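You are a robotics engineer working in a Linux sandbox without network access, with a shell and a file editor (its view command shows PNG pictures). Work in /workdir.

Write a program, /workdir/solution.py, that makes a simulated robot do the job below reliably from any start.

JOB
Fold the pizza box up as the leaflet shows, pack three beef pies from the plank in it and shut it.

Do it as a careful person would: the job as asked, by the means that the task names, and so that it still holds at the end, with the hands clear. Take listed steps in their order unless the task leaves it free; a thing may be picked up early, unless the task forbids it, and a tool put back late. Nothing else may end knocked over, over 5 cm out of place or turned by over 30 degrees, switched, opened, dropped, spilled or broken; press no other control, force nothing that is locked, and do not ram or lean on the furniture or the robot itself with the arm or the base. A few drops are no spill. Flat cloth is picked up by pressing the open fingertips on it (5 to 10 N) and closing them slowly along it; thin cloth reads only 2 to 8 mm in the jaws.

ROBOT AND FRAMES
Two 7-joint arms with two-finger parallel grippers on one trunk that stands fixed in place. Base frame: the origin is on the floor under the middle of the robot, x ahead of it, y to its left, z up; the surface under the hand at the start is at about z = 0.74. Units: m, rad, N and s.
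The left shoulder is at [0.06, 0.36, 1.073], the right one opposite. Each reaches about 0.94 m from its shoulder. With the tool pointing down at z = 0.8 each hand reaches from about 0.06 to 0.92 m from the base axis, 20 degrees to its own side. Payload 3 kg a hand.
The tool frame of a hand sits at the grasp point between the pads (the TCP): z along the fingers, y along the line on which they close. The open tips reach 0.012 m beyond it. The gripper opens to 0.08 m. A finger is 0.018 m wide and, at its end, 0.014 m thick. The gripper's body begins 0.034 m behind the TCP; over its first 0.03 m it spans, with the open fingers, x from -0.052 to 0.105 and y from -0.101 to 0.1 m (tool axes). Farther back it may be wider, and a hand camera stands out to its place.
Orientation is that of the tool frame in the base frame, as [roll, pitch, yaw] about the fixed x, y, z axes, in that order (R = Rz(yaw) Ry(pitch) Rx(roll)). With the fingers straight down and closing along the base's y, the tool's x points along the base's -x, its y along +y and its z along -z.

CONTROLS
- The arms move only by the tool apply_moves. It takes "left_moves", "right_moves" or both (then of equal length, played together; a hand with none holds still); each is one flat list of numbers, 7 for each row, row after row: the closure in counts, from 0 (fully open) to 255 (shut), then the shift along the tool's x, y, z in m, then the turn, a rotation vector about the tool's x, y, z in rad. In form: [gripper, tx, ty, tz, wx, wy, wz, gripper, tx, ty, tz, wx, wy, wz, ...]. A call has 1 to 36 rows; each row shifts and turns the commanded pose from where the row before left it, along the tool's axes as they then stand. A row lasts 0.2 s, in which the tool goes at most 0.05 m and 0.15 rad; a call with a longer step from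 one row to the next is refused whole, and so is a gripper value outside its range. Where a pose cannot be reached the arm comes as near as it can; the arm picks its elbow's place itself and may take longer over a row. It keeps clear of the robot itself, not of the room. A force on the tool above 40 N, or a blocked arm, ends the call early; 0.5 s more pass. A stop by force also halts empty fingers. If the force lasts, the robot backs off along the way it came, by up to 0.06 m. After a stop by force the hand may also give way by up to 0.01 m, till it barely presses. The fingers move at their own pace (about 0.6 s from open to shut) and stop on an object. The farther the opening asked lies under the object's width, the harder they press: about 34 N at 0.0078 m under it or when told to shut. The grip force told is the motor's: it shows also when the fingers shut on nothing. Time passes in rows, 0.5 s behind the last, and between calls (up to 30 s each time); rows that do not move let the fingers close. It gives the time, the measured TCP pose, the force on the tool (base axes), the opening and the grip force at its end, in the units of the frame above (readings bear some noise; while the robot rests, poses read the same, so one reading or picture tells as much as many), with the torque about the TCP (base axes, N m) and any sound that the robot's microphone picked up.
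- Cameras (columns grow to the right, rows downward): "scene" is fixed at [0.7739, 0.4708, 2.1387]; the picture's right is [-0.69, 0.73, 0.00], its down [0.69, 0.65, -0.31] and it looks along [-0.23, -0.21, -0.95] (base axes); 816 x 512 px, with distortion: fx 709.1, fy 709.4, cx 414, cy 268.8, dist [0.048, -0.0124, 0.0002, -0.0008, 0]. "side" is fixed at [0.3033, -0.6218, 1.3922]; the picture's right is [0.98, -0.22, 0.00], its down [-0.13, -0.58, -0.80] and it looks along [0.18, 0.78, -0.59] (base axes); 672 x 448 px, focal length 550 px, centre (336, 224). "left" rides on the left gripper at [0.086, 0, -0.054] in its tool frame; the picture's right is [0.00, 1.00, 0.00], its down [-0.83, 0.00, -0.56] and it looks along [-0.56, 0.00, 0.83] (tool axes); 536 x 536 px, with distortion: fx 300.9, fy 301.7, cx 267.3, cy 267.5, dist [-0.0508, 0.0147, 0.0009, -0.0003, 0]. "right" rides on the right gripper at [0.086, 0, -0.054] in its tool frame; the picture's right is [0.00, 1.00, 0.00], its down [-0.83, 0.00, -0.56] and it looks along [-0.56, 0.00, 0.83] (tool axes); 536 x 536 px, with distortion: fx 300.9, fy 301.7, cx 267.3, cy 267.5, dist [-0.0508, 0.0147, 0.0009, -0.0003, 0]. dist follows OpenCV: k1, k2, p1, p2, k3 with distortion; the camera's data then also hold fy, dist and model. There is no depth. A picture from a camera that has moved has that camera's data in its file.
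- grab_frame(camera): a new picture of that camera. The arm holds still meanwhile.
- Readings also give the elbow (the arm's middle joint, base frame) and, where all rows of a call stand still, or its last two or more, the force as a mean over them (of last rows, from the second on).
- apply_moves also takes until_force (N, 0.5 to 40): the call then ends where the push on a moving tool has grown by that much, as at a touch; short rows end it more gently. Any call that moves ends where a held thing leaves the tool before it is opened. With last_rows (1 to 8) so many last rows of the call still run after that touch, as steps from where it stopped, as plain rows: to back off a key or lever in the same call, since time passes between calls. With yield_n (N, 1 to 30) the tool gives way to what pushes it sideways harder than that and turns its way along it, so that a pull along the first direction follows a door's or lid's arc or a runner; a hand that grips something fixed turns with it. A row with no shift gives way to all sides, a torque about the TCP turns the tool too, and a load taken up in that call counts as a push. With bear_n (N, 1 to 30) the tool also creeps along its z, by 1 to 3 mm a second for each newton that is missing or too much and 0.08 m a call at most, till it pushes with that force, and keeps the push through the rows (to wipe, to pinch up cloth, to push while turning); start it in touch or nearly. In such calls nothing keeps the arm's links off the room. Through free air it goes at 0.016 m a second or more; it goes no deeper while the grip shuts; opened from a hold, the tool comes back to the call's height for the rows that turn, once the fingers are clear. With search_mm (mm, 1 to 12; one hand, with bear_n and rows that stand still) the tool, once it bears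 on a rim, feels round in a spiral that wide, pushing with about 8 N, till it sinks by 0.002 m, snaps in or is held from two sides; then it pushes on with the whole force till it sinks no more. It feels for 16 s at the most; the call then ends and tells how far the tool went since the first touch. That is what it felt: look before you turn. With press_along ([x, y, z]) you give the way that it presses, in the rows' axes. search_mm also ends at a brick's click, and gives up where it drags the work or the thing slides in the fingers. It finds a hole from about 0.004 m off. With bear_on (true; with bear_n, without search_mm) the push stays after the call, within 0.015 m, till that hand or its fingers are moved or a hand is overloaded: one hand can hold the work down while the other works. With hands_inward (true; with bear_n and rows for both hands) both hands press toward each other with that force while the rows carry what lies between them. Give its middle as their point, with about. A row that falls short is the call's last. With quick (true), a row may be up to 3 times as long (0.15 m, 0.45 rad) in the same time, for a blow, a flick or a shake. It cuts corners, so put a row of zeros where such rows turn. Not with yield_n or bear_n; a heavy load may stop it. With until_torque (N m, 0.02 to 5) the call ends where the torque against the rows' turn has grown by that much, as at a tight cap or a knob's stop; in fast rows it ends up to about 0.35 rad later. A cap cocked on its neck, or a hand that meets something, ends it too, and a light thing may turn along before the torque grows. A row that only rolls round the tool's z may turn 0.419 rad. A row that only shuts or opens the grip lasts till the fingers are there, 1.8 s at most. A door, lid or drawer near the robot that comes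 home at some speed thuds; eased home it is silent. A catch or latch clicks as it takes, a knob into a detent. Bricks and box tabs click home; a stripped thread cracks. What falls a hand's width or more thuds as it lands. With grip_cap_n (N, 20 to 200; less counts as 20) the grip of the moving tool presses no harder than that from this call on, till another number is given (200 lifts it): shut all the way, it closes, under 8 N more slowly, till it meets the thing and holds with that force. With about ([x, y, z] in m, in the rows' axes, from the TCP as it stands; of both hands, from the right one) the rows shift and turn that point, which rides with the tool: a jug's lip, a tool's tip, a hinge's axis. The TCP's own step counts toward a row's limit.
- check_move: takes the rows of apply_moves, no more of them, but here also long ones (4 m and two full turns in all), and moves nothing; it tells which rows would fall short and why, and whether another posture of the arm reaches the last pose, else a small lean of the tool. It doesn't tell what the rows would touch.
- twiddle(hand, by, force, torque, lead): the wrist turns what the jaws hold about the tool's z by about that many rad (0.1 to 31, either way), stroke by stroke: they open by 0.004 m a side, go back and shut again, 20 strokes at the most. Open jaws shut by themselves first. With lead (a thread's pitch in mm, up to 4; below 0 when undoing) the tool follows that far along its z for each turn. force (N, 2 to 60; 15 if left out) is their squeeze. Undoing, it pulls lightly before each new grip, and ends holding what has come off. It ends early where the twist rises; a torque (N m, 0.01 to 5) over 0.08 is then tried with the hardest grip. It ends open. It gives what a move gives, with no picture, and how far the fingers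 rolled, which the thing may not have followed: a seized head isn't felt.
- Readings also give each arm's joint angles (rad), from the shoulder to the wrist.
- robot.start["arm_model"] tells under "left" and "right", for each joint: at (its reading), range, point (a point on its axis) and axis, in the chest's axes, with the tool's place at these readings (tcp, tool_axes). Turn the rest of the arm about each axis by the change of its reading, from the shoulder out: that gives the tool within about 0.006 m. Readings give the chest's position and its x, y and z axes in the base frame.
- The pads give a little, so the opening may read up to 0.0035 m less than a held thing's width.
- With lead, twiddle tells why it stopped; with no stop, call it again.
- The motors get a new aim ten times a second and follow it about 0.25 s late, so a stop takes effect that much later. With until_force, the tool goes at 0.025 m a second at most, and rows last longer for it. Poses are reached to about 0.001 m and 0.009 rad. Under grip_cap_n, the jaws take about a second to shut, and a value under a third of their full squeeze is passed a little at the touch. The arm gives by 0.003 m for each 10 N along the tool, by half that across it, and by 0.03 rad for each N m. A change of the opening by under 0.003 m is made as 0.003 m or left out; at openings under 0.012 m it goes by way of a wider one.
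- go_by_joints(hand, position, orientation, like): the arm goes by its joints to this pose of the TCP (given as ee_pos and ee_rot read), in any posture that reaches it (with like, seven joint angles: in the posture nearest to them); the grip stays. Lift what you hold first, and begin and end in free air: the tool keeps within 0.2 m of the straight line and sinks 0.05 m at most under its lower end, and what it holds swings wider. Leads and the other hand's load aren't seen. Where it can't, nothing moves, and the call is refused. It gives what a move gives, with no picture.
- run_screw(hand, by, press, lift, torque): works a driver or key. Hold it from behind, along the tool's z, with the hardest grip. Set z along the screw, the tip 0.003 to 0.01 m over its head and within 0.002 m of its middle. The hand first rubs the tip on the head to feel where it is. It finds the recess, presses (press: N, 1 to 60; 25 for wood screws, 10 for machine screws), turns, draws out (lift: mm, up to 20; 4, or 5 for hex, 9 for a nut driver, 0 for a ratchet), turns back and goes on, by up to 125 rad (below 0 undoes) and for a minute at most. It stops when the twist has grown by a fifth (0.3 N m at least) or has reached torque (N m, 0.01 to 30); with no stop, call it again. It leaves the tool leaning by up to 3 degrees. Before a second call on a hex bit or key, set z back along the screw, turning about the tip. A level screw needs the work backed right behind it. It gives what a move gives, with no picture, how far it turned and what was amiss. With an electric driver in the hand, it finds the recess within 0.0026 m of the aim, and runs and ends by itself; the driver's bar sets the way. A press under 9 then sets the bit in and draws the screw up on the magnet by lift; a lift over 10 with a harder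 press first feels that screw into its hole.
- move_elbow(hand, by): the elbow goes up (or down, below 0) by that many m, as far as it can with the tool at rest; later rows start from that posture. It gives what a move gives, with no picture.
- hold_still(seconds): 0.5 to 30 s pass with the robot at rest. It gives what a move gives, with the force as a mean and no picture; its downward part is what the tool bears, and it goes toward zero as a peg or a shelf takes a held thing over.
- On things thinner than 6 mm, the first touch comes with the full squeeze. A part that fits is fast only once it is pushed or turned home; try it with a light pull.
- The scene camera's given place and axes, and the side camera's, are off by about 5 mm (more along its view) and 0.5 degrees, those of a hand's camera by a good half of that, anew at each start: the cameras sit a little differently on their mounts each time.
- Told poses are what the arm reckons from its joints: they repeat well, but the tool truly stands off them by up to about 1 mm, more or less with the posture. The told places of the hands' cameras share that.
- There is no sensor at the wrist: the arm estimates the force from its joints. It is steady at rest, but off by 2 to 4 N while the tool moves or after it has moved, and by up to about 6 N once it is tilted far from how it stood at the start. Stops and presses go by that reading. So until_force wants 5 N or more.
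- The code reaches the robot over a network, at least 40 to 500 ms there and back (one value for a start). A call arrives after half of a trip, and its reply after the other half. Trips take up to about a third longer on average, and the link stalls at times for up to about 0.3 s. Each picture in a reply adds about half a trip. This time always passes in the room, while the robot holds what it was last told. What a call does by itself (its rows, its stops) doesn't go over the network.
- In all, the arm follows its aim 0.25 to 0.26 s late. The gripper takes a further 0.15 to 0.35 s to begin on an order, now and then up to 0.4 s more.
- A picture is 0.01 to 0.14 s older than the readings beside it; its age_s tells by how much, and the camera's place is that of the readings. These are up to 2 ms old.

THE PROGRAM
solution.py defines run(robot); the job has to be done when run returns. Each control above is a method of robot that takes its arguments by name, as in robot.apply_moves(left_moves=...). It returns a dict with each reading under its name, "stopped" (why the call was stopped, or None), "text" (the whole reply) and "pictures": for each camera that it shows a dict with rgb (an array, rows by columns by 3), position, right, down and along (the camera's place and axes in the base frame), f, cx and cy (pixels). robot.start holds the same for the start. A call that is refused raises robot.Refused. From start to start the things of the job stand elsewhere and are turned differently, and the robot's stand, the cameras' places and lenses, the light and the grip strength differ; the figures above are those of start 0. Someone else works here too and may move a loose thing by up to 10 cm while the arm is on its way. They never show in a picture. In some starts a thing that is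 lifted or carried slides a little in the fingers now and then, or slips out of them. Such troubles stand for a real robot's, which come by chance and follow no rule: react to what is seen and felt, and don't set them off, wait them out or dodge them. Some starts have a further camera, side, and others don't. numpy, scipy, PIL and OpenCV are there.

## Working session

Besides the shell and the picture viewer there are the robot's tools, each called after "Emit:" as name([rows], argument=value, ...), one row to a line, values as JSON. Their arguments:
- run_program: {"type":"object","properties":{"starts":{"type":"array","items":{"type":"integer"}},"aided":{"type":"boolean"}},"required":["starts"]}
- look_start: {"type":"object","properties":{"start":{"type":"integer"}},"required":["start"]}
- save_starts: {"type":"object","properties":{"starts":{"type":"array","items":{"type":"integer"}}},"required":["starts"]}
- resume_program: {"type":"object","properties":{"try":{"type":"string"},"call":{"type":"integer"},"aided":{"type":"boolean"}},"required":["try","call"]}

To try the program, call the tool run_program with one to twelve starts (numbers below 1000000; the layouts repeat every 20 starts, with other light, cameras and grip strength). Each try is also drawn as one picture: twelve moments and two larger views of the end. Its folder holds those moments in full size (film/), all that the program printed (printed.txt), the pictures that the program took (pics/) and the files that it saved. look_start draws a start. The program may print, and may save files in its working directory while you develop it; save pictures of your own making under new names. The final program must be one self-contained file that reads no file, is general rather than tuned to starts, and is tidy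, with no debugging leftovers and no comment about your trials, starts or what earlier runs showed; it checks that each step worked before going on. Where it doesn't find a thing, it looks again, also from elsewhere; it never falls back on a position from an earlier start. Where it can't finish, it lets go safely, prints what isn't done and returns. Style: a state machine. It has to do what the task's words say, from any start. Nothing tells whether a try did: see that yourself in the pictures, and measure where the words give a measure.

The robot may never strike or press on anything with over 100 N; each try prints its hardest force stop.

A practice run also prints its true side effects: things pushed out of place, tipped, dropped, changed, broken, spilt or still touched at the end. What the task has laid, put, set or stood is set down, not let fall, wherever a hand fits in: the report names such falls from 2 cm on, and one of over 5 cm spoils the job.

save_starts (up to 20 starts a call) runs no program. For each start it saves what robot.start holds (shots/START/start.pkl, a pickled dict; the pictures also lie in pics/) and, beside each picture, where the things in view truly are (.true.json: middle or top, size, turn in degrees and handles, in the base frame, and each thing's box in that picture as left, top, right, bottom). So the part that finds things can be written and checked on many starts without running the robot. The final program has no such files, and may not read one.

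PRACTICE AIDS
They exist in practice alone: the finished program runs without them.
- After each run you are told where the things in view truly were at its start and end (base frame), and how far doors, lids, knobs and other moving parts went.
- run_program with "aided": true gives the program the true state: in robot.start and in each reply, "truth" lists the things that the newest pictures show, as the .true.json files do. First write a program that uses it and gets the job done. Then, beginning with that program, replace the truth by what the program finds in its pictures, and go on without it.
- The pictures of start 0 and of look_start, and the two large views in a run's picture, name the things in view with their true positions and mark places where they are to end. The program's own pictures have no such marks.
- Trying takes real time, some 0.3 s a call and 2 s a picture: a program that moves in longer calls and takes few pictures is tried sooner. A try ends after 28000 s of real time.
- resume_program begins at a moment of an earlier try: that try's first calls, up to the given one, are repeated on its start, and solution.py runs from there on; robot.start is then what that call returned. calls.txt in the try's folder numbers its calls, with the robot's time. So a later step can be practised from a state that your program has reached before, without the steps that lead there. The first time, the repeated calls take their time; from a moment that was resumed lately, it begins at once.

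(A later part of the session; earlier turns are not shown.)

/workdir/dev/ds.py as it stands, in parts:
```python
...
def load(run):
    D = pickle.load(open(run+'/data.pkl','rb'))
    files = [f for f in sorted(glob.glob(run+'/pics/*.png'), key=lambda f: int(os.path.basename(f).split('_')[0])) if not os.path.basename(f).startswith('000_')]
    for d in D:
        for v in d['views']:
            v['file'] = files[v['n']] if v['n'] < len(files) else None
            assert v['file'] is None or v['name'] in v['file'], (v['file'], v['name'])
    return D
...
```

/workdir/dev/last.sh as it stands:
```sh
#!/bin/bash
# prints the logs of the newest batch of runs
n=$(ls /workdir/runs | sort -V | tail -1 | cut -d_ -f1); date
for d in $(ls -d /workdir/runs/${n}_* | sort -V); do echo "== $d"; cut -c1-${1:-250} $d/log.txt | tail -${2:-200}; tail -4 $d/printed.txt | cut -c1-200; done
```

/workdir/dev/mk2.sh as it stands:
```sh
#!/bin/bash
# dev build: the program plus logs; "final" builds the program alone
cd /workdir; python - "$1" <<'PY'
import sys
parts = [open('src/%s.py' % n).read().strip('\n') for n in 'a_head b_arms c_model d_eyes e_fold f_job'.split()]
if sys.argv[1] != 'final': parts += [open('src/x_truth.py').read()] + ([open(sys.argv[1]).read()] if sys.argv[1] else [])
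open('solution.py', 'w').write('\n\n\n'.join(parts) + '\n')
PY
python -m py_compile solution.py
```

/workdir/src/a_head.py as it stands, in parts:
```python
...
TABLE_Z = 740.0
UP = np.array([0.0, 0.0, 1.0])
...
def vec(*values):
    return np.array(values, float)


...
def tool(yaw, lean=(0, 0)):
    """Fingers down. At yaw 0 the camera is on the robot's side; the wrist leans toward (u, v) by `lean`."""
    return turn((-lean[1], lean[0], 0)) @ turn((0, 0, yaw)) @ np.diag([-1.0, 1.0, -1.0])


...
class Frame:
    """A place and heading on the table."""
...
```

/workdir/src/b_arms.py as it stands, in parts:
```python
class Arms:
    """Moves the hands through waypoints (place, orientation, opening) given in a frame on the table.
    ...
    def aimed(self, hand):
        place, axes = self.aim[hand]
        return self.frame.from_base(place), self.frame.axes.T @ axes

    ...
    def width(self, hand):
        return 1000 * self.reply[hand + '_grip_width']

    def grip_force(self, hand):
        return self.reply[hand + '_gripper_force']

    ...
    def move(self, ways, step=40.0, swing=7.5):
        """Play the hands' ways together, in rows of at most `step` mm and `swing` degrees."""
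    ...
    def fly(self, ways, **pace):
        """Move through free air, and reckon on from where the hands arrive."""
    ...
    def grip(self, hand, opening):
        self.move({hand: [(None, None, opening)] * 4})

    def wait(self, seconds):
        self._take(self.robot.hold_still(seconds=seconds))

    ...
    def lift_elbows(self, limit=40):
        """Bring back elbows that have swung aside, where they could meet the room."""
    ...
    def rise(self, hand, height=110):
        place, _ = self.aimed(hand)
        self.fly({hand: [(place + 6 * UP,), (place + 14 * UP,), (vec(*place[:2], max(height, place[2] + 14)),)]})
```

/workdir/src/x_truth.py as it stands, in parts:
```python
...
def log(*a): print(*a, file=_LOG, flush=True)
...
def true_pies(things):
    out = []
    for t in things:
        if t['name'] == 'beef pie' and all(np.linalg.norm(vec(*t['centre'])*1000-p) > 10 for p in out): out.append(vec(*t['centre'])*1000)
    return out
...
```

```bash
cd /workdir; dev/last.sh 200; ls dev; cat dev/res.py; cat dev/v0.py dev/v1.py dev/ds.py
```

```text
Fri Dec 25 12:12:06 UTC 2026
== /workdir/runs/078_start8
calib         t=21 box 439 30 15.8 
find          t=25 box 439 30 15.8 
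place         t=27 box 439 30 15.8 
place         t=45 box 435 -22 0.1 
place         t=58 box 435 -39 0.0 
sides         t=93 box 436 -39 0.1 fS=80 nS=81
back_ears     t=133 box 435 -39 0.2 fS=72 fBe=91 nS=75 nBe=89
front_ears    t=172 box 436 -39 0.1 fS=76 fFe=95 nS=77 nFe=96
front         t=206 box 437 -39 0.2 front=36 inner=35
  NOTE t=238 heard: click, click
roll          t=244 box 438 -39 0.3 front=90 top=80 inner=99 fS=89 fFe=90 nS=89 nFe=90
STOP 256 buckle/start_pair l[-135 -240 17] e[0 0 0] F[-1 0 -0] w40 g1 r[134 -240 17] e[0 0 0] F[3 0 0] w40 g0 elb 73 -25 y113 
    stopped in row 1 (left hand): the arm was blocked (hand on something outside); the commanded pose is now the m
  TROUBLE stopped in row 1 (left hand): the arm was blocked (hand on something outside); t
wings         t=265 box 443 -40 0.8 fW=65 nW=20 !TRUE [-0.  -0.1 -0.2] fW=-0 nW=-0
  TROUBLE a flap has not come up
wings         t=279 box 443 -40 0.9 fW=3 nW=8
STOP 291 buckle/start_pair l[-138 -240 16] e[0 0 0] F[-19 1 -0] w40 g0 r[131 -240 16] e[0 0 0] F[20 -1 -0] w40 g0 elb 44 -4 y99 fW=2 nW=2
     left hand out of reach, approached as far as the arm can: row 1 (row 1: the arm would meet the other arm; short by 0.005 m and 0.0 rad)
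  TROUBLE out of reach
wings         t=300 box 444 -41 0.9 fW=5 nW=20
wings         t=332 box 431 -32 8.8 nW=67
wings         t=335 box 431 -32 8.7 
STOP 352 lift_edge/start_pair r[127 -241 34] e[0 0 0] F[0 -0 -1] w20 g0 elb -24 -13 y78 fW=1
    stopped in row 12 (left hand): the force on the tool passed its limit at 40 N (the readings are from after the
  TROUBLE stopped in row 12 (left hand): the force on the tool passed its limit at 40 N (t
wings         t=360 box 406 -47 -0.4 nW=61
wings         t=362 box 406 -47 -0.4 
While folding the wings: a flap has not come up
While folding the wings: out of reach
While folding the wings: stopped in row 12 (left hand): the force on the tool passed its limit at 40 N (the readings are from after the stop); the commanded pose is now the measured one
Not finished: folding the wings did not succeed, and the steps after it are not done.
== /workdir/runs/078_start9
calib         t=19 box 415 -4 8.0 
find          t=23 box 415 -4 8.0 
place         t=25 box 415 -4 8.0 
place         t=40 box 436 -19 0.0 
sides         t=72 box 436 -20 0.2 fS=81 nS=82
back_ears     t=110 box 436 -20 0.2 fS=72 fBe=91 nS=75 nBe=90
front_ears    t=149 box 436 -20 0.2 fS=76 fFe=95 nS=77 nFe=98
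front         t=183 box 438 -20 0.4 front=35 top=6 inner=34
  NOTE t=214 heard: click, click
roll          t=220 box 440 -20 0.2 front=90 top=80 inner=99 fS=89 fFe=90 nS=89 nFe=90
wings         t=245 box 441 -19 -0.0 fW=39 nW=42
flap          t=282 box 443 -20 -0.2 flap=104
lid_off_table t=315 box 445 -21 -0.1 back=13 lid=-4 !TRUE [0.4 0.7 0.2] lid=-2
lid_up        t=348 box 445 -21 -0.0 back=35 lid=7 fW=41
pack          t=368 box 445 -21 0.0  !TRUE [ 0.5  1.  -0.1] flap=100
  TROUBLE the fingers did not meet the pie
pack          t=384 box 445 -21 0.0  !TRUE [ 0.3  1.  -0.1] flap=100
  TROUBLE the fingers did not meet the pie
pack          t=399 box 445 -21 0.0  !TRUE [ 0.2  1.1 -0.1] flap=100
  TROUBLE the fingers did not meet the pie
pack          t=414 box 445 -21 -0.0 
  TROUBLE the fingers did not meet the pie
pack          t=428 box 445 -21 0.0 
pack          t=446 box 445 -21 0.0 
pack          t=466 box 445 -21 -0.0 
  TROUBLE the fingers did not meet the pie
pack          t=483 box 445 -21 0.0 
pack          t=505 box 445 -21 0.0 
STOP 528 view/look l[-20 91 190] e[0 0 0] F[-0 -1 -1] w80 g0 r[19 -106 207] e[0 0 0] F[-0 0 1] w80 g0 elb 9 -12 y298 
    stopped in row 5 (left hand): the force on the tool passed its limit at 40 N (the readings are from after the 
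  TROUBLE stopped in row 5 (left hand): the force on the tool passed its limit at 40 N (th
While packing the pies: the fingers did not meet the pie
While packing the pies: the fingers did not meet the pie
While packing the pies: the fingers did not meet the pie
While shutting the lid: stopped in row 5 (left hand): the force on the tool passed its limit at 40 N (the readings are from after the stop) (hand on the other arm); the commanded pose is now the measu
== /workdir/runs/078_start10
calib         t=20 box 606 195 -8.4 
find          t=24 box 606 196 -8.5 
place         t=48 box 606 196 -8.5 
place         t=72 box 494 -18 0.4 
sides         t=108 box 496 -17 0.9 fS=82 nS=79 nBe=0
back_ears     t=147 box 497 -17 1.0 fS=-1 fBe=90 nS=73 nBe=91 !TRUE [-0.3  0.   0.3] fS=75
  TROUBLE a flap has not come up
sides         t=177 box 499 -18 0.4 fS=82 nS=79
front_ears    t=217 box 500 -18 0.4 fS=76 fFe=92 nS=76 nFe=96
front         t=250 box 502 -18 0.6 front=32 top=8 inner=35
STOP 269 roll_front/roll l[3 88 64] e[0 0 0] F[-0 1 5] w22 g0 elb 13 -37 y258 top=51 fFe=94 nFe=94
    stopped in row 10 (left hand): the force on the tool passed its limit at 44 N (the readings are from after the
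  TROUBLE stopped in row 10 (left hand): the force on the tool passed its limit at 44 N (t
roll          t=279 box 502 -28 0.8 front=54 top=1 inner=55 fS=82 nS=79 !TRUE [-0.2 -0.2  0.4] nFe=87 top=27 inner=34
  NOTE t=307 heard: click, click
roll          t=314 box 503 -27 1.4 front=90 top=80 inner=99 fS=89 nS=89 nFe=90
  TROUBLE a flap has not come up
wings         t=339 box 494 -27 1.1 nW=5
  TROUBLE a flap has not come up
wings         t=362 box 492 -23 -0.1 
STOP 374 buckle/start_pair l[-125 -241 20] e[0 0 0] F[1 1 -2] w40 g0 r[126 -240 13] e[0 0 0] F[0 0 1] w39 g0 elb -145 -6 y38 
    stopped in row 3 (right hand): the force on the tool passed its limit at 40 N (the readings are from after the
  TROUBLE stopped in row 3 (right hand): the force on the tool passed its limit at 40 N (t
STOP 376 back_out/let_go l[-138 -240 13] e[0 0 0] F[0 2 1] w40 g0 r[138 -240 13] e[0 0 0] F[-1 -1 0] w40 g0 elb -147 -6 y38 nW=-3
    stopped in row 9 (right hand): the force on the tool passed its limit at 40 N (the readings are from after the
wings         t=383 box 485 -25 -2.2 nW=24 !TRUE [ 0.  -0.3  0.5] nW=-1
STOP 399 lift_edge/start_pair r[128 -242 34] e[0 0 0] F[-0 -0 0] w20 g0 elb -25 -8 y85 fW=1
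    stopped in row 12 (left hand): the force on the tool passed its limit at 40 N (the readings are from after the
  TROUBLE stopped in row 12 (left hand): the force on the tool passed its limit at 40 N (t
While folding the wings: a flap has not come up
While folding the wings: stopped in row 3 (right hand): the force on the tool passed its limit at 40 N (the readings are from after the stop); the commanded pose is now the measured one
While letting go: stopped in row 9 (right hand): the force on the tool passed its limit at 40 N (the readings are from after the stop); the commanded pose is now the measured one
While folding the wings: stopped in row 12 (left hand): the force on the tool passed its limit at 40 N (the readings are from after the stop); the commanded pose is now the measured one
== /workdir/runs/078_start11
STOP 18 view/find l[31 87 184] e[0 0 0] F[1 1 0] w80 g0 r[20 -248 190] e[0 0 0] F[0 -1 2] w80 g0 elb -11 -12 y240 
     left hand out of reach, approached as far as the arm can: row 14 (row 14: the arm is stretched; short by 0.005 m and 0.122 rad)
calib         t=18 box 670 63 -37.5 
find          t=21 box 670 63 -37.5 
place         t=57 box 670 64 -37.5 
place         t=86 box 554 -18 0.5 
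sides         t=122 box 555 -17 0.7 fS=81 nS=80
back_ears     t=163 box 556 -17 0.8 fS=0 fBe=90 nS=74 nBe=91 !TRUE [-0.7  0.2  0.2] fS=73
  TROUBLE a flap has not come up
sides         t=196 box 558 -16 0.7 fS=82 nS=80
front_ears    t=236 box 558 -16 0.7 fS=76 fFe=93 nS=76 nFe=96
front         t=269 box 560 -18 0.8 front=31 top=5 inner=36
STOP 288 roll_front/roll l[3 92 65] e[0 0 0] F[0 1 5] w22 g0 elb 27 -63 y271 top=60 inner=38 fBe=95 fFe=99 nFe=100
    stopped in row 8 (left hand): the force on the tool passed its limit at 44 N (the readings are from after the 
  TROUBLE stopped in row 8 (left hand): the force on the tool passed its limit at 44 N (th
roll          t=298 box 560 -30 1.3 front=54 top=0 inner=57 fS=82 nS=80 !TRUE [ 0.  -0.3  0.1] top=32 inner=31
  NOTE t=325 heard: click, click
roll          t=332 box 559 -29 1.5 front=90 top=80 inner=99 fS=89 fFe=90 nS=89 nFe=90
STOP 343 buckle/start_pair l[-137 -241 16] e[0 0 0] F[-19 1 0] w40 g0 r[131 -241 17] e[0 0 0] F[18 -1 1] w40 g0 elb 39 -7 y108 fW=3 nW=2
     left hand out of reach, approached as far as the arm can: row 1 (row 1: the arm would meet the other arm; short by 0.003 m and 0.0 rad)
  TROUBLE out of reach
wings         t=354 box 562 -27 1.3 nW=12 !TRUE [0.2 0.4 0.3] nW=0
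STOP 372 rise/start_pair l[-67 -240 56] e[0 0 0] F[2 0 -3] w80 g0 elb -46 -6 y80 
     left hand out of reach, approached as far as the arm can: row 4 (row 4: the arm would meet the other arm; short by 0.014 m and 0.0 rad)
  TROUBLE out of reach
wings         t=378 box 560 -28 1.5 fW=15 nW=3
STOP 388 feel_table/lift_edge l[-148 -224 113] e[0 0 0] F[2 -0 0] w20 g0 elb -28 -99 y106 
     left hand out of reach, approached as far as the arm can: row 1 (row 1: the arm would meet the other arm; short by 0.015 m and 0.017 rad)
  TROUBLE out of reach
wings         t=396 box 561 -28 1.4 nW=7
STOP 407 feel_table/lift_edge l[-149 -222 114] e[0 0 0] F[1 2 -2] w20 g0 elb -30 -95 y106 
     left hand out of reach, approached as far as the arm can: row 1 (row 1: the arm would meet the other arm; short by 0.015 m and 0.017 rad)
  TROUBLE out of reach
While folding the wings: out of reach
While folding the wings: out of reach
While folding the wings: out of reach
While folding the wings: out of reach
cam.py
ds.py
e1.py
e10.py
e11.py
e12.py
e13.py
e14.py
e15.py
e16.py
e17.py
e2.py
e3.py
e4.py
e5.py
e6.py
e7.py
e8.py
e9.py
geo.py
last.sh
lib0.py
lib1.py
lib2.py
lib3.py
lib4.py
maps.py
mk.sh
mk2.sh
mont.py
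res.py
run.py
v0.py
v1.py
v2.py
x1.py
x2.py
x3.py
x4.py
x5.py
def _find(self):
    arms = self.arms
    self.box = self.eyes.track(None, [self.eyes.picture(h) for h in HANDS], 'resume'); arms.frame = self.box.frame
    if self.box.angle['front'] > 85: self.clicks_before_roll = -2
    self.work_x = self.box.frame.origin[0]
    for h in HANDS:
        if arms.place(h)[2] < 100: arms.rise(h, 150)
Job.find = _find
import sys, time; sys.path.insert(0,'/workdir/dev')
from ds import load, rgb
for f in ('a_head','c_model','d_eyes'): exec(compile(open('/workdir/src/%s.py'%f).read(), f, 'exec'))
np.set_printoptions(precision=2, suppress=True, linewidth=200)
def true_box(d): return Box([*d['pose']]+[d['angle'][k] for k in CREASES])
def views_of(d, eyes): return [View(v['name'], rgb(v), eyes.mounts[v['name']]) for v in d['views'] if v['name'] in HANDS]
def overlay(v, raw, box, zoom=2):
    K = np.vstack([np.c_[np.diag(v.focal), v.centre], (0,0,1)]); im = cv2.undistort(rgb(raw)['rgb'], K, np.array(raw['dist']))
    im = cv2.resize(im, None, fx=zoom, fy=zoom, interpolation=cv2.INTER_CUBIC); p = (v.project(box.corners())+.5)*zoom-.5
    for sp in SPANS:
        q = p[sp]; n = len(q)//2; cv2.polylines(im, [np.int32(q[n:]*8)], True, (0,0,255), 1, cv2.LINE_AA, 3)
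    return im
exec(open('/workdir/dev/v0.py').read())
def pair(name, a): return {f'{side} {name}': a for side in SIDE.values()}
EXPECT = {'sides': pair('side', 78), 'back_ears': pair('back ear', 91), 'front_ears': pair('front ear', 91), 'front': {'front': 37, 'top': 3, 'inner': 34},
  'roll': {'front': 53, 'top': 52, 'inner': 56}, 'tabs': {'front': 53, 'top': 52, 'inner': 56}, 'wings': pair('wing', 44), 'flap': {'flap': 102}, 'lid_off_table': {'back': 12, 'lid': -2},
  'lid_up': {'back': 34, 'lid': 7}, 'shut': {'back': 90, 'lid': 75, **pair('wing', 87)}, 'press': {'lid': 89}}
LOCKED = {'front': 89.6, 'top': 80.5, 'inner': 99, **pair('side', 88.7), **pair('front ear', 89.6)}
SH = lambda k: ''.join(w[0] for w in k.split()) if ' ' in k else k
def evaluate(run, tol=4.5, tags=None):
    D = load(run); e = Eyes(None); b = true_box(D[1]); V = views_of(D[1], e); slack = np.r_[30,30,10, [0.01]*len(CREASES)]
    box = e.calibrate(b, V); errs = []
    for d in D[2:]:
        if d['tag'] in ('pie', 'held') or any(v['file'] is None for v in d['views']): continue
        t = true_box(d); V = views_of(d, e); t0 = time.time()
        if d['tag'] == 'place': box = box.having(dict(zip(COORDINATES, t.state[:3]+(3,-3,1))))
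        fixed = LOCKED if d['angle']['front'] > 85 and d['angle']['inner'] > 90 else {}
        box = e.track(box, V, EXPECT.get(d['tag'], {}), fixed); err = box.state-t.state; errs.append(err)
        bad = ' '.join('%s %.0f/%.0f'%(SH(k), box.angle[k], t.angle[k]) for k in CREASES if abs(box.angle[k]-t.angle[k]) > tol)
        if bad or np.abs(err[:2]).max() > 1.8 or abs(err[2]) > 0.7 or e.share < 0.7: print(run[-8:], '%-13s'%d['tag'], err[:3].round(1), 'q %.2f %.1fs'%(e.share, time.time()-t0), bad)
    return np.array(errs)
if __name__ == '__main__':
    from multiprocessing import Pool
    cv2.setNumThreads(1)
    E = np.concatenate(Pool(2).map(evaluate, sys.argv[1:], 1)); print(len(E), 'median abs', ' '.join('%s %.1f'%(SH(k), m) for k, m in zip(COORDINATES, np.median(np.abs(E),0))))
import pickle, glob, os, json, cv2, numpy as np
def load(run):
    D = pickle.load(open(run+'/data.pkl','rb'))
    files = [f for f in sorted(glob.glob(run+'/pics/*.png'), key=lambda f: int(os.path.basename(f).split('_')[0])) if not os.path.basename(f).startswith('000_')]
    for d in D:
        for v in d['views']:
            v['file'] = files[v['n']] if v['n'] < len(files) else None
            assert v['file'] is None or v['name'] in v['file'], (v['file'], v['name'])
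    return D
def rgb(v): return dict(v, rgb=cv2.imread(v['file'])[..., ::-1].copy())
```

```bash
cd /workdir; grep -n "pack\|pies" runs/078_start9/trace.txt | cut -c1-170 | head -70; cat runs/078_start9/printed.txt | tail -20 | cut -c1-250; ls runs/078_start9
```

```text
121:352 hover_over_pie/pack l[-4 305 129] e[-0.6 -0 -1.3] F[-2 -1 1] w76 g0 elb -2 19 y345 
122:   pies [441. 310. 766.] [632. 335. 766.] [534. 334. 766.] true [537. 335. 766.] [635. 337. 766.] [441. 310. 766.]
123:353 hover_over_pie/pack l[-4 331 130] e[0.2 -0.2 0 ] F[-1 -2 -0] w76 g0 elb -2 19 y350 
124:   pies [441. 311. 766.] [535. 335. 766.] [632. 337. 766.] true [537. 335. 766.] [635. 337. 766.] [441. 310. 766.]
125:354 pack/attempt l[-3 331 54] e[0.5 -0.4 -0.1] F[-2 -2 1] w76 g0 elb 5 19 y346 
126:356 pack/attempt l[-3 332 29] e[0.4 -0.2 -0.5] F[-1 1 -1] w76 g0 elb 6 19 y344 
127:358 grip/pack l[-3 332 30] e[0.2 -0.2 -0.3] F[-1 -0 -0] w50 g2 elb 3 19 y341 
128:358 grip/pack l[-3 332 30] e[0.2 -0.2 -0.3] F[-1 -0 -0] w50 g2 elb 3 19 y341 
129:363 pack/attempt l[36 24 21] e[-0 -0.4 -0.2] F[-0 1 -0] w50 g0 elb 19 19 y218 
130:365 grip/pack l[36 24 21] e[0.1 -0.3 -0.2] F[0 1 -0] w63 g0 elb 19 19 y218 
131:366 rise/pack l[36 24 119] e[-0.4 0.4 -1 ] F[-1 -1 0] w63 g0 elb 15 19 y252 
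133:   pies [535. 335. 766.] [632. 337. 766.] true [537. 335. 766.] [635. 337. 766.] [442. 311. 766.]
134:372 hover_over_pie/pack l[90 356 129] e[-0 0.6 -0.9] F[-0 -0 -2] w76 g0 elb -3 19 y350 
135:   pies [537. 336. 766.] [447. 311. 766.] [632. 337. 766.] true [537. 335. 766.] [635. 337. 766.] [442. 311. 766.]
136:373 pack/attempt l[91 356 55] e[-0.6 -0.7 0.9] F[-2 -0 -1] w76 g0 elb -6 19 y344 
137:374 pack/attempt l[93 357 29] e[0.8 0.3 -1.2] F[1 -2 -1] w76 g0 elb -7 19 y343 
138:376 grip/pack l[93 357 29] e[0.7 -0 -0.6] F[-0 -1 -1] w50 g1 elb -6 19 y343 
144:   pies [537. 336. 766.] [447. 311. 766.] [632. 337. 766.] true [537. 336. 766.] [635. 337. 766.] [442. 311. 766.]
145:388 hover_over_pie/pack l[2 331 130] e[0.3 -0.7 0.4] F[-1 -1 -1] w76 g0 elb 1 19 y352 
146:   pies [442. 312. 766.] [534. 336. 766.] [631. 335. 766.] true [537. 336. 766.] [635. 337. 766.] [442. 311. 766.]
147:390 pack/attempt l[-2 331 54] e[0 -0.9 -0.1] F[-1 -0 -0] w76 g0 elb -1 19 y340 
148:391 pack/attempt l[-3 333 31] e[-0.3 0.2 0.6] F[0 -0 0] w76 g0 elb -1 19 y337 
149:393 grip/pack l[-3 333 31] e[-0.2 0.3 0.6] F[0 -0 1] w49 g2 elb -1 19 y337 
150:393 grip/pack l[-3 333 31] e[-0.2 0.3 0.6] F[0 -0 1] w49 g2 elb -1 19 y337 
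155:   pies [442. 312. 766.] [534. 336. 766.] [631. 335. 766.] true [537. 336. 766.] [635. 337. 766.] [441. 312. 766.]
156:402 hover_over_pie/pack l[-3 333 130] e[-1.3 0.5 0.3] F[-0 -2 -2] w76 g0 elb -0 19 y352 
157:   pies [441. 313. 766.] [534. 336. 766.] [631. 337. 766.] true [537. 336. 766.] [635. 337. 766.] [441. 312. 766.]
158:404 pack/attempt l[-3 334 54] e[0.4 0.4 0.5] F[-1 -1 -1] w76 g0 elb -0 19 y342 
159:405 pack/attempt l[-3 334 30] e[-0 0.1 0.3] F[-1 1 1] w76 g0 elb -1 19 y338 
160:408 grip/pack l[-3 334 30] e[-0 0.3 0.3] F[-1 1 1] w50 g0 elb 0 19 y339 
161:408 grip/pack l[-3 334 30] e[-0 0.3 0.3] F[-1 1 1] w50 g0 elb 0 19 y339 
166:   pies [441. 313. 766.] [534. 336. 766.] [631. 337. 766.] true [537. 336. 766.] [635. 337. 766.] [441. 313. 766.]
167:418 hover_over_pie/pack l[-3 335 130] e[0.9 1 -0.1] F[0 -2 -1] w76 g0 elb -0 18 y352 
168:   pies [441. 314. 766.] [535. 336. 766.] [631. 337. 766.] true [537. 336. 766.] [635. 337. 766.] [441. 313. 766.]
169:419 pack/attempt l[-4 335 55] e[-0.3 -0.3 0.8] F[-1 -0 -0] w76 g0 elb 1 18 y343 
170:420 pack/attempt l[-4 335 29] e[0.1 -0.4 -0.8] F[-1 -1 -1] w76 g0 elb 0 18 y339 
171:422 grip/pack l[-4 335 30] e[0 -0.4 -0.1] F[-2 -1 -1] w49 g1 elb 1 18 y340 
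172:422 grip/pack l[-4 335 30] e[0 -0.4 -0.1] F[-2 -1 -1] w49 g1 elb 1 18 y340 
177:   pies [441. 314. 766.] [535. 336. 766.] [631. 337. 766.] true [537. 336. 766.] [635. 337. 766.] [441. 314. 766.]
178:432 hover_over_pie/pack l[-4 335 130] e[-0.5 -0.1 0 ] F[0 -2 0] w76 g0 elb -1 18 y352 
179:   pies [441. 314. 766.] [534. 336. 766.] [631. 336. 766.] true [537. 336. 766.] [635. 337. 766.] [441. 314. 766.]
180:433 pack/attempt l[-4 335 54] e[-0 -0.2 -0.4] F[1 -0 0] w76 g0 elb 1 18 y343 
181:435 pack/attempt l[-3 335 30] e[0.7 0.4 -0.3] F[-1 -1 -2] w76 g0 elb 2 18 y341 
182:437 grip/pack l[-4 335 30] e[-0.1 0 -0.3] F[-1 -1 -1] w49 g2 elb 1 18 y340 
183:437 grip/pack l[-4 335 30] e[-0.1 0 -0.3] F[-1 -1 -1] w49 g2 elb 1 18 y340 
184:441 pack/attempt l[36 24 21] e[0.2 -0.1 -0.1] F[-1 -1 0] w49 g2 elb 15 18 y215 
185:443 grip/pack l[36 24 21] e[0.3 -0.1 -0.1] F[-1 -1 1] w64 g0 elb 15 18 y215 
186:445 rise/pack l[36 24 120] e[-0.5 0.4 0 ] F[-0 -1 -2] w64 g0 elb 12 18 y250 
188:   pies [477.   5. 766.] [534. 336. 766.] [631. 336. 766.] true [480.   3. 757.] [635. 337. 766.] [537. 336. 766.]
189:450 hover_over_pie/pack l[88 356 129] e[-0.5 -0.4 -0.9] F[-2 -1 -0] w76 g0 elb -5 18 y348 
190:   pies [535. 337. 766.] [631. 337. 766.] [477.   5. 766.] true [480.   3. 757.] [635. 337. 766.] [537. 336. 766.]
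191:452 pack/attempt l[90 359 54] e[-0.1 1 0.3] F[-1 -1 -1] w76 g0 elb -9 18 y342 
192:454 pack/attempt l[90 358 30] e[-0.7 0 -0.2] F[-1 1 1] w76 g0 elb -10 18 y340 
193:456 grip/pack l[90 358 30] e[-0.3 -0.2 -0.1] F[-0 1 1] w50 g2 elb -10 18 y340 
194:456 grip/pack l[90 358 30] e[-0.3 -0.2 -0.1] F[-0 1 1] w50 g2 elb -10 18 y340 
195:461 pack/attempt l[-37 24 21] e[-0.6 -0.4 0.1] F[-1 -1 -2] w50 g2 elb 7 18 y206 
196:462 grip/pack l[-36 24 21] e[-0.5 -0.3 0.2] F[-1 -1 -1] w64 g0 elb 7 18 y206 
197:464 rise/pack l[-37 24 119] e[-1.2 0.1 -0.8] F[-0 -1 -1] w64 g0 elb 5 18 y255 
199:   pies [409.   5. 766.] [477.   5. 766.] [631. 337. 766.] true [480.   3. 757.] [410.   3. 757.] [635. 337. 766.]
200:470 hover_over_pie/pack l[187 358 132] e[0.7 0.2 1.6] F[-1 -1 -1] w76 g0 elb -25 18 y328 
201:   pies [635. 338. 766.] [409.   5. 766.] [477.   5. 766.] true [480.   3. 757.] [410.   3. 757.] [635. 337. 766.]
202:472 pack/attempt l[190 358 55] e[0.2 -1.1 0.9] F[-2 -2 -1] w76 g0 elb -29 18 y322 
203:474 pack/attempt l[190 360 29] e[-0.3 1 -0.6] F[-2 -0 -0] w76 g0 elb -30 18 y321 
204:475 grip/pack l[190 361 30] e[0.3 1.9 -0.4] F[-1 -0 2] w50 g2 elb -30 18 y321 
209:   pies [409.   5. 766.] [477.   5. 766.] [635. 338. 766.] true [480.   3. 757.] [410.   3. 757.] [635. 339. 766.]
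210:487 hover_over_pie/pack l[191 357 130] e[0.7 -1.4 0 ] F[-0 -1 -1] w76 g0 elb -24 17 y328 
211:   pies [635. 338. 766.] [409.   5. 766.] [477.   5. 766.] true [480.   3. 757.] [410.   3. 757.] [635. 339. 766.]
212:489 pack/attempt l[190 360 54] e[-0 0.6 0.1] F[1 0 -0] w76 g0 elb -29 18 y323 
213:490 pack/attempt l[190 360 30] e[0.2 0.5 0.2] F[-1 -2 2] w76 g0 elb -29 18 y322 
214:493 grip/pack l[190 360 30] e[-0 0.8 -0.1] F[-0 -1 1] w50 g3 elb -27 18 y324 
While packing the pies: the fingers did not meet the pie
While packing the pies: the fingers did not meet the pie
While packing the pies: the fingers did not meet the pie
While packing the pies: the fingers did not meet the pie
While packing the pies: the fingers did not meet the pie
While shutting the lid: stopped in row 5 (left hand): the force on the tool passed its limit at 40 N (the readings are from after the stop) (hand on the other arm); the commanded pose is now the measured one
calls.txt
data.pkl
film
film.png
log.txt
pics
printed.txt
solution.py
trace.txt
```

```bash
cd /workdir; for d in runs/07[3-7]*; do grep -h "grip/pack" $d/trace.txt 2>/dev/null | grep -v "w6" | awk -v d=$d '{printf "%s %s | ", $(NF-5), $(NF-4)}'; echo $d; done; grep -l -i "dent" runs/*/* 2>/dev/null | head
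```

```text
runs/073_start4
0] w50 | 1] w50 | 2] w50 | runs/074_start0
runs/074_start1
runs/074_start2
runs/074_start3
0] w50 | 0] w50 | 1] w50 | 2] w50 | 2] w50 | runs/074_start4
runs/074_start5
runs/074_start6
runs/074_start7
runs/075_start5
runs/076_start3
runs/077_start3
runs/054_start15/film.png
```

```bash
cd /workdir; grep -l "pie" dev/e*.py dev/x*.py dev/lib*.py; ls runs | tr '\n' ' '; echo; grep -n -i "pie" dev/lib4.py dev/lib3.py | head -30; python - <<'E'
import json,glob
f=sorted(glob.glob('/workdir/shots/0/pics/*true.json'))
for t in json.load(open(f[0])) if isinstance(json.load(open(f[0])),list) else json.load(open(f[0]))['things']:
    if 'pie' in t['name'] or 'plank' in t['name']: print(t)
E
```

```text
dev/x4.py
dev/lib4.py
002_start0 003_start4 004_start13 005_start13 006_start13 007_start13 008_start13 009_start13 010_start13 011_start13 012_start13 013_start13 014_start13 015_start13 016_start13 016_start33 018_start113 018_start13 018_start33 018_start53 018_start73 018_start93 019_start13 019_start33 019_start53 020_start13 020_start33 020_start53 021_start13 021_start33 021_start53 022_start13 023_start13 023_start33 023_start53 024_start13 024_start33 024_start53 025_start13 025_start33 026_start13 026_start33 027_start13 027_start33 028_start13 029_start13 030_start13 031_start13 032_start13 033_start13 034_start13 035_start13 036_start13 037_start13 038_start13 039_start13 040_start13 041_start13 042_start13 043_start13 044_start13 044_start33 045_start13 046_start13 047_start13 048_start1 048_start10 048_start11 048_start19 048_start2 048_start9 049_start11 049_start15 049_start7 050_start15 051_start15 052_start15 053_start11 053_start15 054_start11 054_start15 055_start15 056_start11 056_start15 057_start11 057_start15 058_start15 059_start15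 060_start11 060_start15 061_start15 062_start15 063_start15 064_start15 065_start11 065_start15 066_start11 067_start11 068_start11 069_start11 070_start15 070_start4 070_start8 071_start15 072_start15 073_start4 074_start0 074_start1 074_start2 074_start3 074_start4 074_start5 074_start6 074_start7 075_start5 076_start3 077_start3 078_start10 078_start11 078_start8 078_start9 
dev/lib4.py:70:def pies(b,ws=(53,53,53)):
dev/lib4.py:74:        if t['name']=='beef pie' and all(np.linalg.norm(V(*t['centre'])*1000-p)>10 for p in P): P.append(V(*t['centre'])*1000)
dev/lib4.py:78:        b.fly('left',[(V(*q[:2],120),ori(0),76),(V(*q[:2],50),),(V(*q[:2],30),)]); b.brief('left','at pie')
{'name': 'beef pie', 'centre': [0.491, 0.568, 0.766], 'size': [0.056, 0.056, 0.028], 'yaw': 44.0, 'tilt': 0, 'foot_top_z': [0.752, 0.78], 'box': [236, 242, 283, 286]}
{'name': 'beef pie', 'centre': [0.628, 0.427, 0.766], 'size': [0.056, 0.056, 0.028], 'yaw': 124.0, 'tilt': 0, 'foot_top_z': [0.752, 0.78], 'box': [145, 323, 184, 358]}
{'name': 'beef pie', 'centre': [0.568, 0.506, 0.766], 'size': [0.056, 0.056, 0.028], 'yaw': 84.0, 'tilt': 0, 'foot_top_z': [0.752, 0.78], 'box': [193, 291, 235, 329]}
```

```bash
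cd /workdir; cat > dev/y1.py <<'E'
def run(robot):
    arms = Arms(robot); arms.frame = Frame(0,0,0)
    P = sorted(true_pies(robot.start['truth']), key=lambda p: p[1]); key = round(P[0][0])
    log('pies', *P)
    k = [441, 0].index(441) if abs(key-441) < 3 else 1 if abs(key-628) < 3 else 2
    W = [(49,48,47),(46,45,43),(49,47,45)][k]; H = [4,4,1][k]
    arms.fly({'right': (vec(450,-250,250), tool(0))})
    for p, w in zip(P, W):
        pie = p - (0,0,TABLE_Z); hold = pie + H*UP
        arms.fly({'left': [(vec(*arms.aimed('left')[0][:2], 160),), (vec(*pie[:2],130), tool(0), 76)]}); arms.lift_elbows()
        arms.fly({'left': [(vec(*pie[:2],90),), (hold+24*UP,)]}); arms.move({'left': (hold,)}, step=10)
        out = []
        arms.grip('left', 58); out.append((arms.width('left'), arms.grip_force('left')))
        arms.grip('left', w); out.append((arms.width('left'), arms.grip_force('left')))
        for i in range(3): arms.wait(.5); out.append((arms.width('left'), arms.grip_force('left')))
        arms.move({'left': [(hold+10*UP,), (hold+50*UP,), (hold+50*UP+(60,0,0),), (hold+50*UP,)]}, step=30); out.append((arms.width('left'), arms.grip_force('left')))
        r = robot.grab_frame(camera='left'); T = [t for t in r['truth'] if t['name']=='beef pie' and np.linalg.norm(vec(*t['centre'][:2])*1000-p[:2]) < 30]
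        arms.wait(3); out.append((arms.width('left'), arms.grip_force('left')))
        arms.move({'left': [(hold+10*UP,), (hold,)]}, step=30); arms.grip('left', 70); arms.rise('left', 120)
        log(w, H, ' '.join('%.1f/%.1f'%o for o in out), [{k: t[k] for k in t if k not in ('box','name')} for t in T])
E
dev/mk2.sh dev/y1.py
```

```text
(no output)
```

Emit:
run_program(starts=[9,0,3], aided=true)

```text
start 9: the program ran to its end; ended at 65 s after 45 calls; force stops 0; side effects: none; picture: runs/079_start9/film.png
truly, at the start (base frame, m): pizza box middle [0.415, -0.004, 0.741], turned -172.0 degrees; beef pie middle [0.537, 0.335, 0.766], turned 138.0 degrees; pizza box inside top [0.416, -0.006, 0.743], turned -172.0 degrees; beef pie middle [0.635, 0.337, 0.766], turned 178.0 degrees; beef pie middle [0.441, 0.31, 0.766], turned 98.0 degrees; pizza box back wall middle [0.432, -0.124, 0.741], turned to -0.0 degrees (shut 90.0, open 0.0); pizza box left back ear middle [0.546, -0.108, 0.741], turned to 0.0 degrees (shut 90.0, open 0.0); pizza box left side middle [0.53, 0.012, 0.741], turned to 0.0 degrees (shut 90.0, open 0.0); pizza box lid middle [0.448, -0.238, 0.741], turned to 0.0 degrees (shut 90.0, open 0.0); pizza box left lid wing middle [0.553, -0.227, 0.741], turned to 0.0 degrees (shut 90.0, open 0.0); plank middle [0.538, 0.329, 0.746], turned -82.0 degrees; pizza box right back ear middle [0.318, -0.14, 0.741], turned to 0.0 degrees (shut 90.0, open 0.0); pizza box right side middle [0.301, -0.021, 0.741], turned to 0.0 degrees (shut 90.0, open 0.0); pizza box front wall middle [0.399, 0.115, 0.741], turned to -0.0 degrees (shut 90.0, open 0.0); pizza box left front ear middle [0.513, 0.133, 0.741], turned to -0.0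 degrees (shut 90.0, open 0.0); pizza box inner wall middle [0.391, 0.169, 0.741], turned to 0.0 degrees (shut 90.0, open 0.0)
truly, at the end (base frame, m): pizza box middle [0.415, -0.004, 0.741], turned -172.0 degrees; beef pie middle [0.441, 0.31, 0.766], turned 99.0 degrees; pizza box inside top [0.416, -0.006, 0.743], turned -172.0 degrees; beef pie middle [0.537, 0.335, 0.766], turned 138.0 degrees; beef pie middle [0.636, 0.337, 0.766], turned 178.0 degrees; plank middle [0.538, 0.329, 0.746], turned -82.0 degrees; pizza box lid middle [0.448, -0.238, 0.741], turned to 0.0 degrees (shut 90.0, open 0.0); pizza box left front ear middle [0.513, 0.133, 0.741], turned to -0.0 degrees (shut 90.0, open 0.0); pizza box lid flap middle [0.464, -0.348, 0.741], turned to 0.0 degrees (shut 90.0, open 0.0); pizza box right lid wing middle [0.344, -0.256, 0.741], turned to 0.0 degrees (shut 90.0, open 0.0); pizza box left lid wing middle [0.553, -0.227, 0.741], turned to 0.0 degrees (shut 90.0, open 0.0); pizza box back wall middle [0.432, -0.124, 0.741], turned to -0.0 degrees (shut 90.0, open 0.0); pizza box right back ear middle [0.318, -0.14, 0.741], turned to 0.0 degrees (shut 90.0, open 0.0); pizza box left back ear middle [0.546, -0.108, 0.741], turned to 0.0 degrees (shut 90.0, open 0.0); pizza box inner wall middle [0.391, 0.169, 0.741], turned to 0.0 degrees (shut 90.0, open 0.0); pizza box wall top middle [0.395, 0.142, 0.741], turned to -0.0 degrees (shut 90.0, open 0.0)
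truly, parts that move: pizza box back wall turns from 90 (shut) to 0 (open) degrees: -0 at the start, -0 to -0 on the way, -0 at the end; pizza box left back ear turns from 90 (shut) to 0 (open) degrees: 0 at the start, 0 to 0 on the way, 0 at the end; pizza box left side turns from 90 (shut) to 0 (open) degrees: 0 at the start, 0 to 0 on the way, 0 at the end; pizza box lid turns from 90 (shut) to 0 (open) degrees: 0 at the start, 0 to 0 on the way, 0 at the end; pizza box left lid wing turns from 90 (shut) to 0 (open) degrees: 0 at the start, 0 to 0 on the way, 0 at the end; pizza box right back ear turns from 90 (shut) to 0 (open) degrees: 0 at the start, 0 to 0 on the way, 0 at the end; pizza box right side turns from 90 (shut) to 0 (open) degrees: 0 at the start, 0 to 0 on the way, 0 at the end; pizza box front wall turns from 90 (shut) to 0 (open) degrees: -0 at the start, -0 to -0 on the way, -0 at the end

start 0: the program ran to its end; ended at 67 s after 43 calls; force stops 0; side effects: none; picture: runs/079_start0/film.png
truly, at the start (base frame, m): pizza box middle [0.433, 0.145, 0.741], turned -157.0 degrees; beef pie middle [0.491, 0.568, 0.766], turned 44.0 degrees; pizza box inside top [0.434, 0.143, 0.743], turned -157.0 degrees; beef pie middle [0.628, 0.427, 0.766], turned 124.0 degrees; beef pie middle [0.568, 0.506, 0.766], turned 84.0 degrees; pizza box left back ear middle [0.586, 0.079, 0.741], turned to 0.0 degrees (shut 90.0, open 0.0); pizza box back wall middle [0.48, 0.034, 0.741], turned to -0.0 degrees (shut 90.0, open 0.0); pizza box left side middle [0.54, 0.19, 0.741], turned to 0.0 degrees (shut 90.0, open 0.0); pizza box left lid wing middle [0.624, -0.035, 0.741], turned to 0.0 degrees (shut 90.0, open 0.0); pizza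 box lid middle [0.525, -0.073, 0.741], turned to 0.0 degrees (shut 90.0, open 0.0); box leaflet middle [0.774, 0.016, 0.873], turned -90.0 degrees; pizza box right back ear middle [0.374, -0.011, 0.741], turned to 0.0 degrees (shut 90.0, open 0.0); pizza box right side middle [0.327, 0.1, 0.741], turned to 0.0 degrees (shut 90.0, open 0.0); pizza box left front ear middle [0.492, 0.303, 0.741], turned to -0.0 degrees (shut 90.0, open 0.0); pizza box front wall middle [0.386, 0.256, 0.741], turned to -0.0 degrees (shut 90.0, open 0.0); pizza box right lid wing middle [0.429, -0.117, 0.741], turned to 0.0 degrees (shut 90.0, open 0.0)
truly, at the end (base frame, m): pizza box middle [0.433, 0.145, 0.741], turned -157.0 degrees; beef pie middle [0.627, 0.426, 0.766], turned 124.0 degrees; pizza box inside top [0.434, 0.143, 0.743], turned -157.0 degrees; beef pie middle [0.569, 0.506, 0.766], turned 84.0 degrees; beef pie middle [0.491, 0.569, 0.766], turned 45.0 degrees; plank middle [0.564, 0.502, 0.746], turned -136.0 degrees; pizza box right lid wing middle [0.429, -0.117, 0.741], turned to 0.0 degrees (shut 90.0, open 0.0); pizza box lid flap middle [0.568, -0.175, 0.741], turned to 0.0 degrees (shut 90.0, open 0.0); pizza box left front ear middle [0.492, 0.303, 0.741], turned to -0.0 degrees (shut 90.0, open 0.0); pizza box inner wall middle [0.365, 0.306, 0.741], turned to 0.0 degrees (shut 90.0, open 0.0); pizza box lid middle [0.525, -0.073, 0.741], turned to 0.0 degrees (shut 90.0, open 0.0); pizza box wall top middle [0.376, 0.281, 0.741], turned to -0.0 degrees (shut 90.0, open 0.0); pizza box front wall middle [0.386, 0.256, 0.741], turned to -0.0 degrees (shut 90.0, open 0.0); pizza box right back ear middle [0.374, -0.011, 0.741], turned to 0.0 degrees (shut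 90.0, open 0.0); pizza box left lid wing middle [0.624, -0.035, 0.741], turned to 0.0 degrees (shut 90.0, open 0.0); pizza box back wall middle [0.48, 0.034, 0.741], turned to -0.0 degrees (shut 90.0, open 0.0)
truly, parts that move: pizza box left back ear turns from 90 (shut) to 0 (open) degrees: 0 at the start, 0 to 0 on the way, 0 at the end; pizza box back wall turns from 90 (shut) to 0 (open) degrees: -0 at the start, -0 to -0 on the way, -0 at the end; pizza box left side turns from 90 (shut) to 0 (open) degrees: 0 at the start, 0 to 0 on the way, 0 at the end; pizza box left lid wing turns from 90 (shut) to 0 (open) degrees: 0 at the start, 0 to 0 on the way, 0 at the end; pizza box lid turns from 90 (shut) to 0 (open) degrees: 0 at the start, 0 to 0 on the way, 0 at the end; pizza box right back ear turns from 90 (shut) to 0 (open) degrees: 0 at the start, 0 to 0 on the way, 0 at the end; pizza box right side turns from 90 (shut) to 0 (open) degrees: 0 at the start, 0 to 0 on the way, 0 at the end; pizza box left front ear turns from 90 (shut) to 0 (open) degrees: -0 at the start, -0 to -0 on the way, -0 at the end

start 3: the program ran to its end; ended at 71 s after 45 calls; force stops 0; side effects: none; picture: runs/079_start3/film.png
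truly, at the start (base frame, m): pizza box middle [0.437, 0.067, 0.741], turned -173.0 degrees; beef pie middle [0.401, 0.397, 0.766], turned -26.0 degrees; pizza box inside top [0.437, 0.066, 0.743], turned -173.0 degrees; beef pie middle [0.492, 0.359, 0.766], turned -66.0 degrees; beef pie middle [0.589, 0.344, 0.766], turned -106.0 degrees; plank middle [0.493, 0.365, 0.746], turned 74.0 degrees; pizza box left side middle [0.552, 0.082, 0.741], turned to 0.0 degrees (shut 90.0, open 0.0); pizza box back wall middle [0.453, -0.052, 0.741], turned to -0.0 degrees (shut 90.0, open 0.0); pizza box left back ear middle [0.567, -0.037, 0.741], turned to 0.0 degrees (shut 90.0, open 0.0); pizza box front wall middle [0.421, 0.187, 0.741], turned to -0.0 degrees (shut 90.0, open 0.0); pizza box left front ear middle [0.535, 0.204, 0.741], turned to -0.0 degrees (shut 90.0, open 0.0); pizza box right side middle [0.322, 0.052, 0.741], turned to 0.0 degrees (shut 90.0, open 0.0); pizza box wall top middle [0.418, 0.214, 0.741], turned to -0.0 degrees (shut 90.0, open 0.0); pizza box inner wall middle [0.414, 0.241, 0.741], turned to 0.0 degrees (shut 90.0, open 0.0); pizza box right back ear middle [0.338, -0.067, 0.741], turned to 0.0 degrees (shut 90.0, open 0.0); pizza box right front ear middle [0.306, 0.174, 0.741], turned to -0.0 degrees (shut 90.0, open 0.0)
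truly, at the end (base frame, m): pizza box middle [0.437, 0.067, 0.741], turned -173.0 degrees; beef pie middle [0.59, 0.344, 0.766], turned -105.0 degrees; pizza box inside top [0.437, 0.066, 0.743], turned -173.0 degrees; beef pie middle [0.492, 0.359, 0.766], turned -66.0 degrees; beef pie middle [0.401, 0.397, 0.766], turned -25.0 degrees; plank middle [0.493, 0.365, 0.746], turned 74.0 degrees; pizza box inner wall middle [0.414, 0.241, 0.741], turned to 0.0 degrees (shut 90.0, open 0.0); pizza box wall top middle [0.418, 0.214, 0.741], turned to -0.0 degrees (shut 90.0, open 0.0); pizza box front wall middle [0.421, 0.187, 0.741], turned to -0.0 degrees (shut 90.0, open 0.0); pizza box lid flap middle [0.482, -0.277, 0.741], turned to 0.0 degrees (shut 90.0, open 0.0); pizza box lid middle [0.468, -0.167, 0.741], turned to 0.0 degrees (shut 90.0, open 0.0); pizza box left front ear middle [0.535, 0.204, 0.741], turned to -0.0 degrees (shut 90.0, open 0.0); pizza box right front ear middle [0.306, 0.174, 0.741], turned to -0.0 degrees (shut 90.0, open 0.0); pizza box right lid wing middle [0.363, -0.184, 0.741], turned to 0.0 degrees (shut 90.0, open 0.0); pizza box left lid wing middle [0.573, -0.156, 0.741], turned to 0.0 degrees (shut 90.0, open 0.0); pizza box back wall middle [0.453, -0.052, 0.741], turned to -0.0 degrees (shut 90.0, open 0.0)
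truly, parts that move: pizza box left side turns from 90 (shut) to 0 (open) degrees: 0 at the start, 0 to 0 on the way, 0 at the end; pizza box back wall turns from 90 (shut) to 0 (open) degrees: -0 at the start, -0 to -0 on the way, -0 at the end; pizza box left back ear turns from 90 (shut) to 0 (open) degrees: 0 at the start, 0 to 0 on the way, 0 at the end; pizza box front wall turns from 90 (shut) to 0 (open) degrees: -0 at the start, -0 to -0 on the way, -0 at the end; pizza box left front ear turns from 90 (shut) to 0 (open) degrees: -0 at the start, -0 to -0 on the way, -0 at the end; pizza box right side turns from 90 (shut) to 0 (open) degrees: 0 at the start, 0 to 0 on the way, 0 at the end; pizza box wall top turns from 90 (shut) to 0 (open) degrees: -0 at the start, -0 to -0 on the way, -0 at the end; pizza box inner wall turns from 90 (shut) to 0 (open) degrees: 0 at the start, 0 to 0 on the way, 0 at the end
```

```bash
cd /workdir; dev/last.sh 330
```

```text
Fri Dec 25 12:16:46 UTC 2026
== /workdir/runs/079_start0
pies [628. 427. 766.] [568. 506. 766.] [491. 568. 766.]
46 4 58.0/0.0 47.0/3.9 47.0/3.5 47.0/3.9 47.0/4.2 47.0/3.9 47.0/4.0 [{'centre': [0.627, 0.426, 0.816], 'size': [0.056, 0.056, 0.028], 'yaw': 124.0, 'tilt': 0, 'foot_top_z': [0.802, 0.83]}]
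45 4 58.1/0.0 46.3/5.0 46.3/4.5 46.3/4.0 46.3/4.4 46.3/4.3 46.3/4.2 [{'centre': [0.569, 0.506, 0.816], 'size': [0.056, 0.056, 0.028], 'yaw': 84.0, 'tilt': 0, 'foot_top_z': [0.802, 0.83]}]
43 4 58.2/0.0 44.7/4.8 44.7/5.2 44.8/4.9 44.8/5.0 44.8/4.6 44.8/4.5 [{'centre': [0.492, 0.568, 0.816], 'size': [0.056, 0.056, 0.028], 'yaw': 45.0, 'tilt': 0, 'foot_top_z': [0.801, 0.83]}]
== /workdir/runs/079_start3
pies [589. 344. 766.] [492. 359. 766.] [401. 397. 766.]
49 1 58.1/0.1 49.6/1.5 49.6/1.7 49.6/2.1 49.6/1.9 49.6/1.2 49.6/1.5 [{'centre': [0.59, 0.343, 0.815], 'size': [0.056, 0.056, 0.028], 'yaw': -105.0, 'tilt': 0, 'foot_top_z': [0.801, 0.829]}]
47 1 57.7/0.2 47.4/2.8 47.4/1.5 47.7/2.2 47.7/2.2 47.7/2.2 47.7/1.8 [{'centre': [0.492, 0.359, 0.817], 'size': [0.056, 0.056, 0.028], 'yaw': -66.0, 'tilt': 0, 'foot_top_z': [0.802, 0.831]}]
45 1 57.7/0.0 46.2/6.0 45.9/4.9 45.9/5.7 45.9/5.5 45.9/4.9 45.9/5.5 [{'centre': [0.401, 0.397, 0.815], 'size': [0.056, 0.056, 0.028], 'yaw': -25.0, 'tilt': 0, 'foot_top_z': [0.801, 0.829]}]
== /workdir/runs/079_start9
pies [441. 310. 766.] [537. 335. 766.] [635. 337. 766.]
49 4 58.0/0.1 48.9/0.7 49.3/1.6 49.3/1.0 49.3/1.5 49.3/1.7 49.3/1.3 [{'centre': [0.441, 0.31, 0.816], 'size': [0.056, 0.056, 0.028], 'yaw': 99.0, 'tilt': 0, 'foot_top_z': [0.802, 0.83]}]
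48 4 58.4/0.1 46.8/3.1 46.8/3.1 46.8/3.3 46.8/2.7 46.8/3.4 46.8/3.3 [{'centre': [0.537, 0.335, 0.816], 'size': [0.056, 0.056, 0.028], 'yaw': 138.0, 'tilt': 0, 'foot_top_z': [0.802, 0.83]}]
47 4 58.0/0.0 48.1/3.1 48.1/2.7 48.1/2.9 48.1/2.8 48.1/3.5 48.1/2.6 [{'centre': [0.635, 0.337, 0.816], 'size': [0.056, 0.056, 0.028], 'yaw': 178.0, 'tilt': 0, 'foot_top_z': [0.802, 0.83]}]
```

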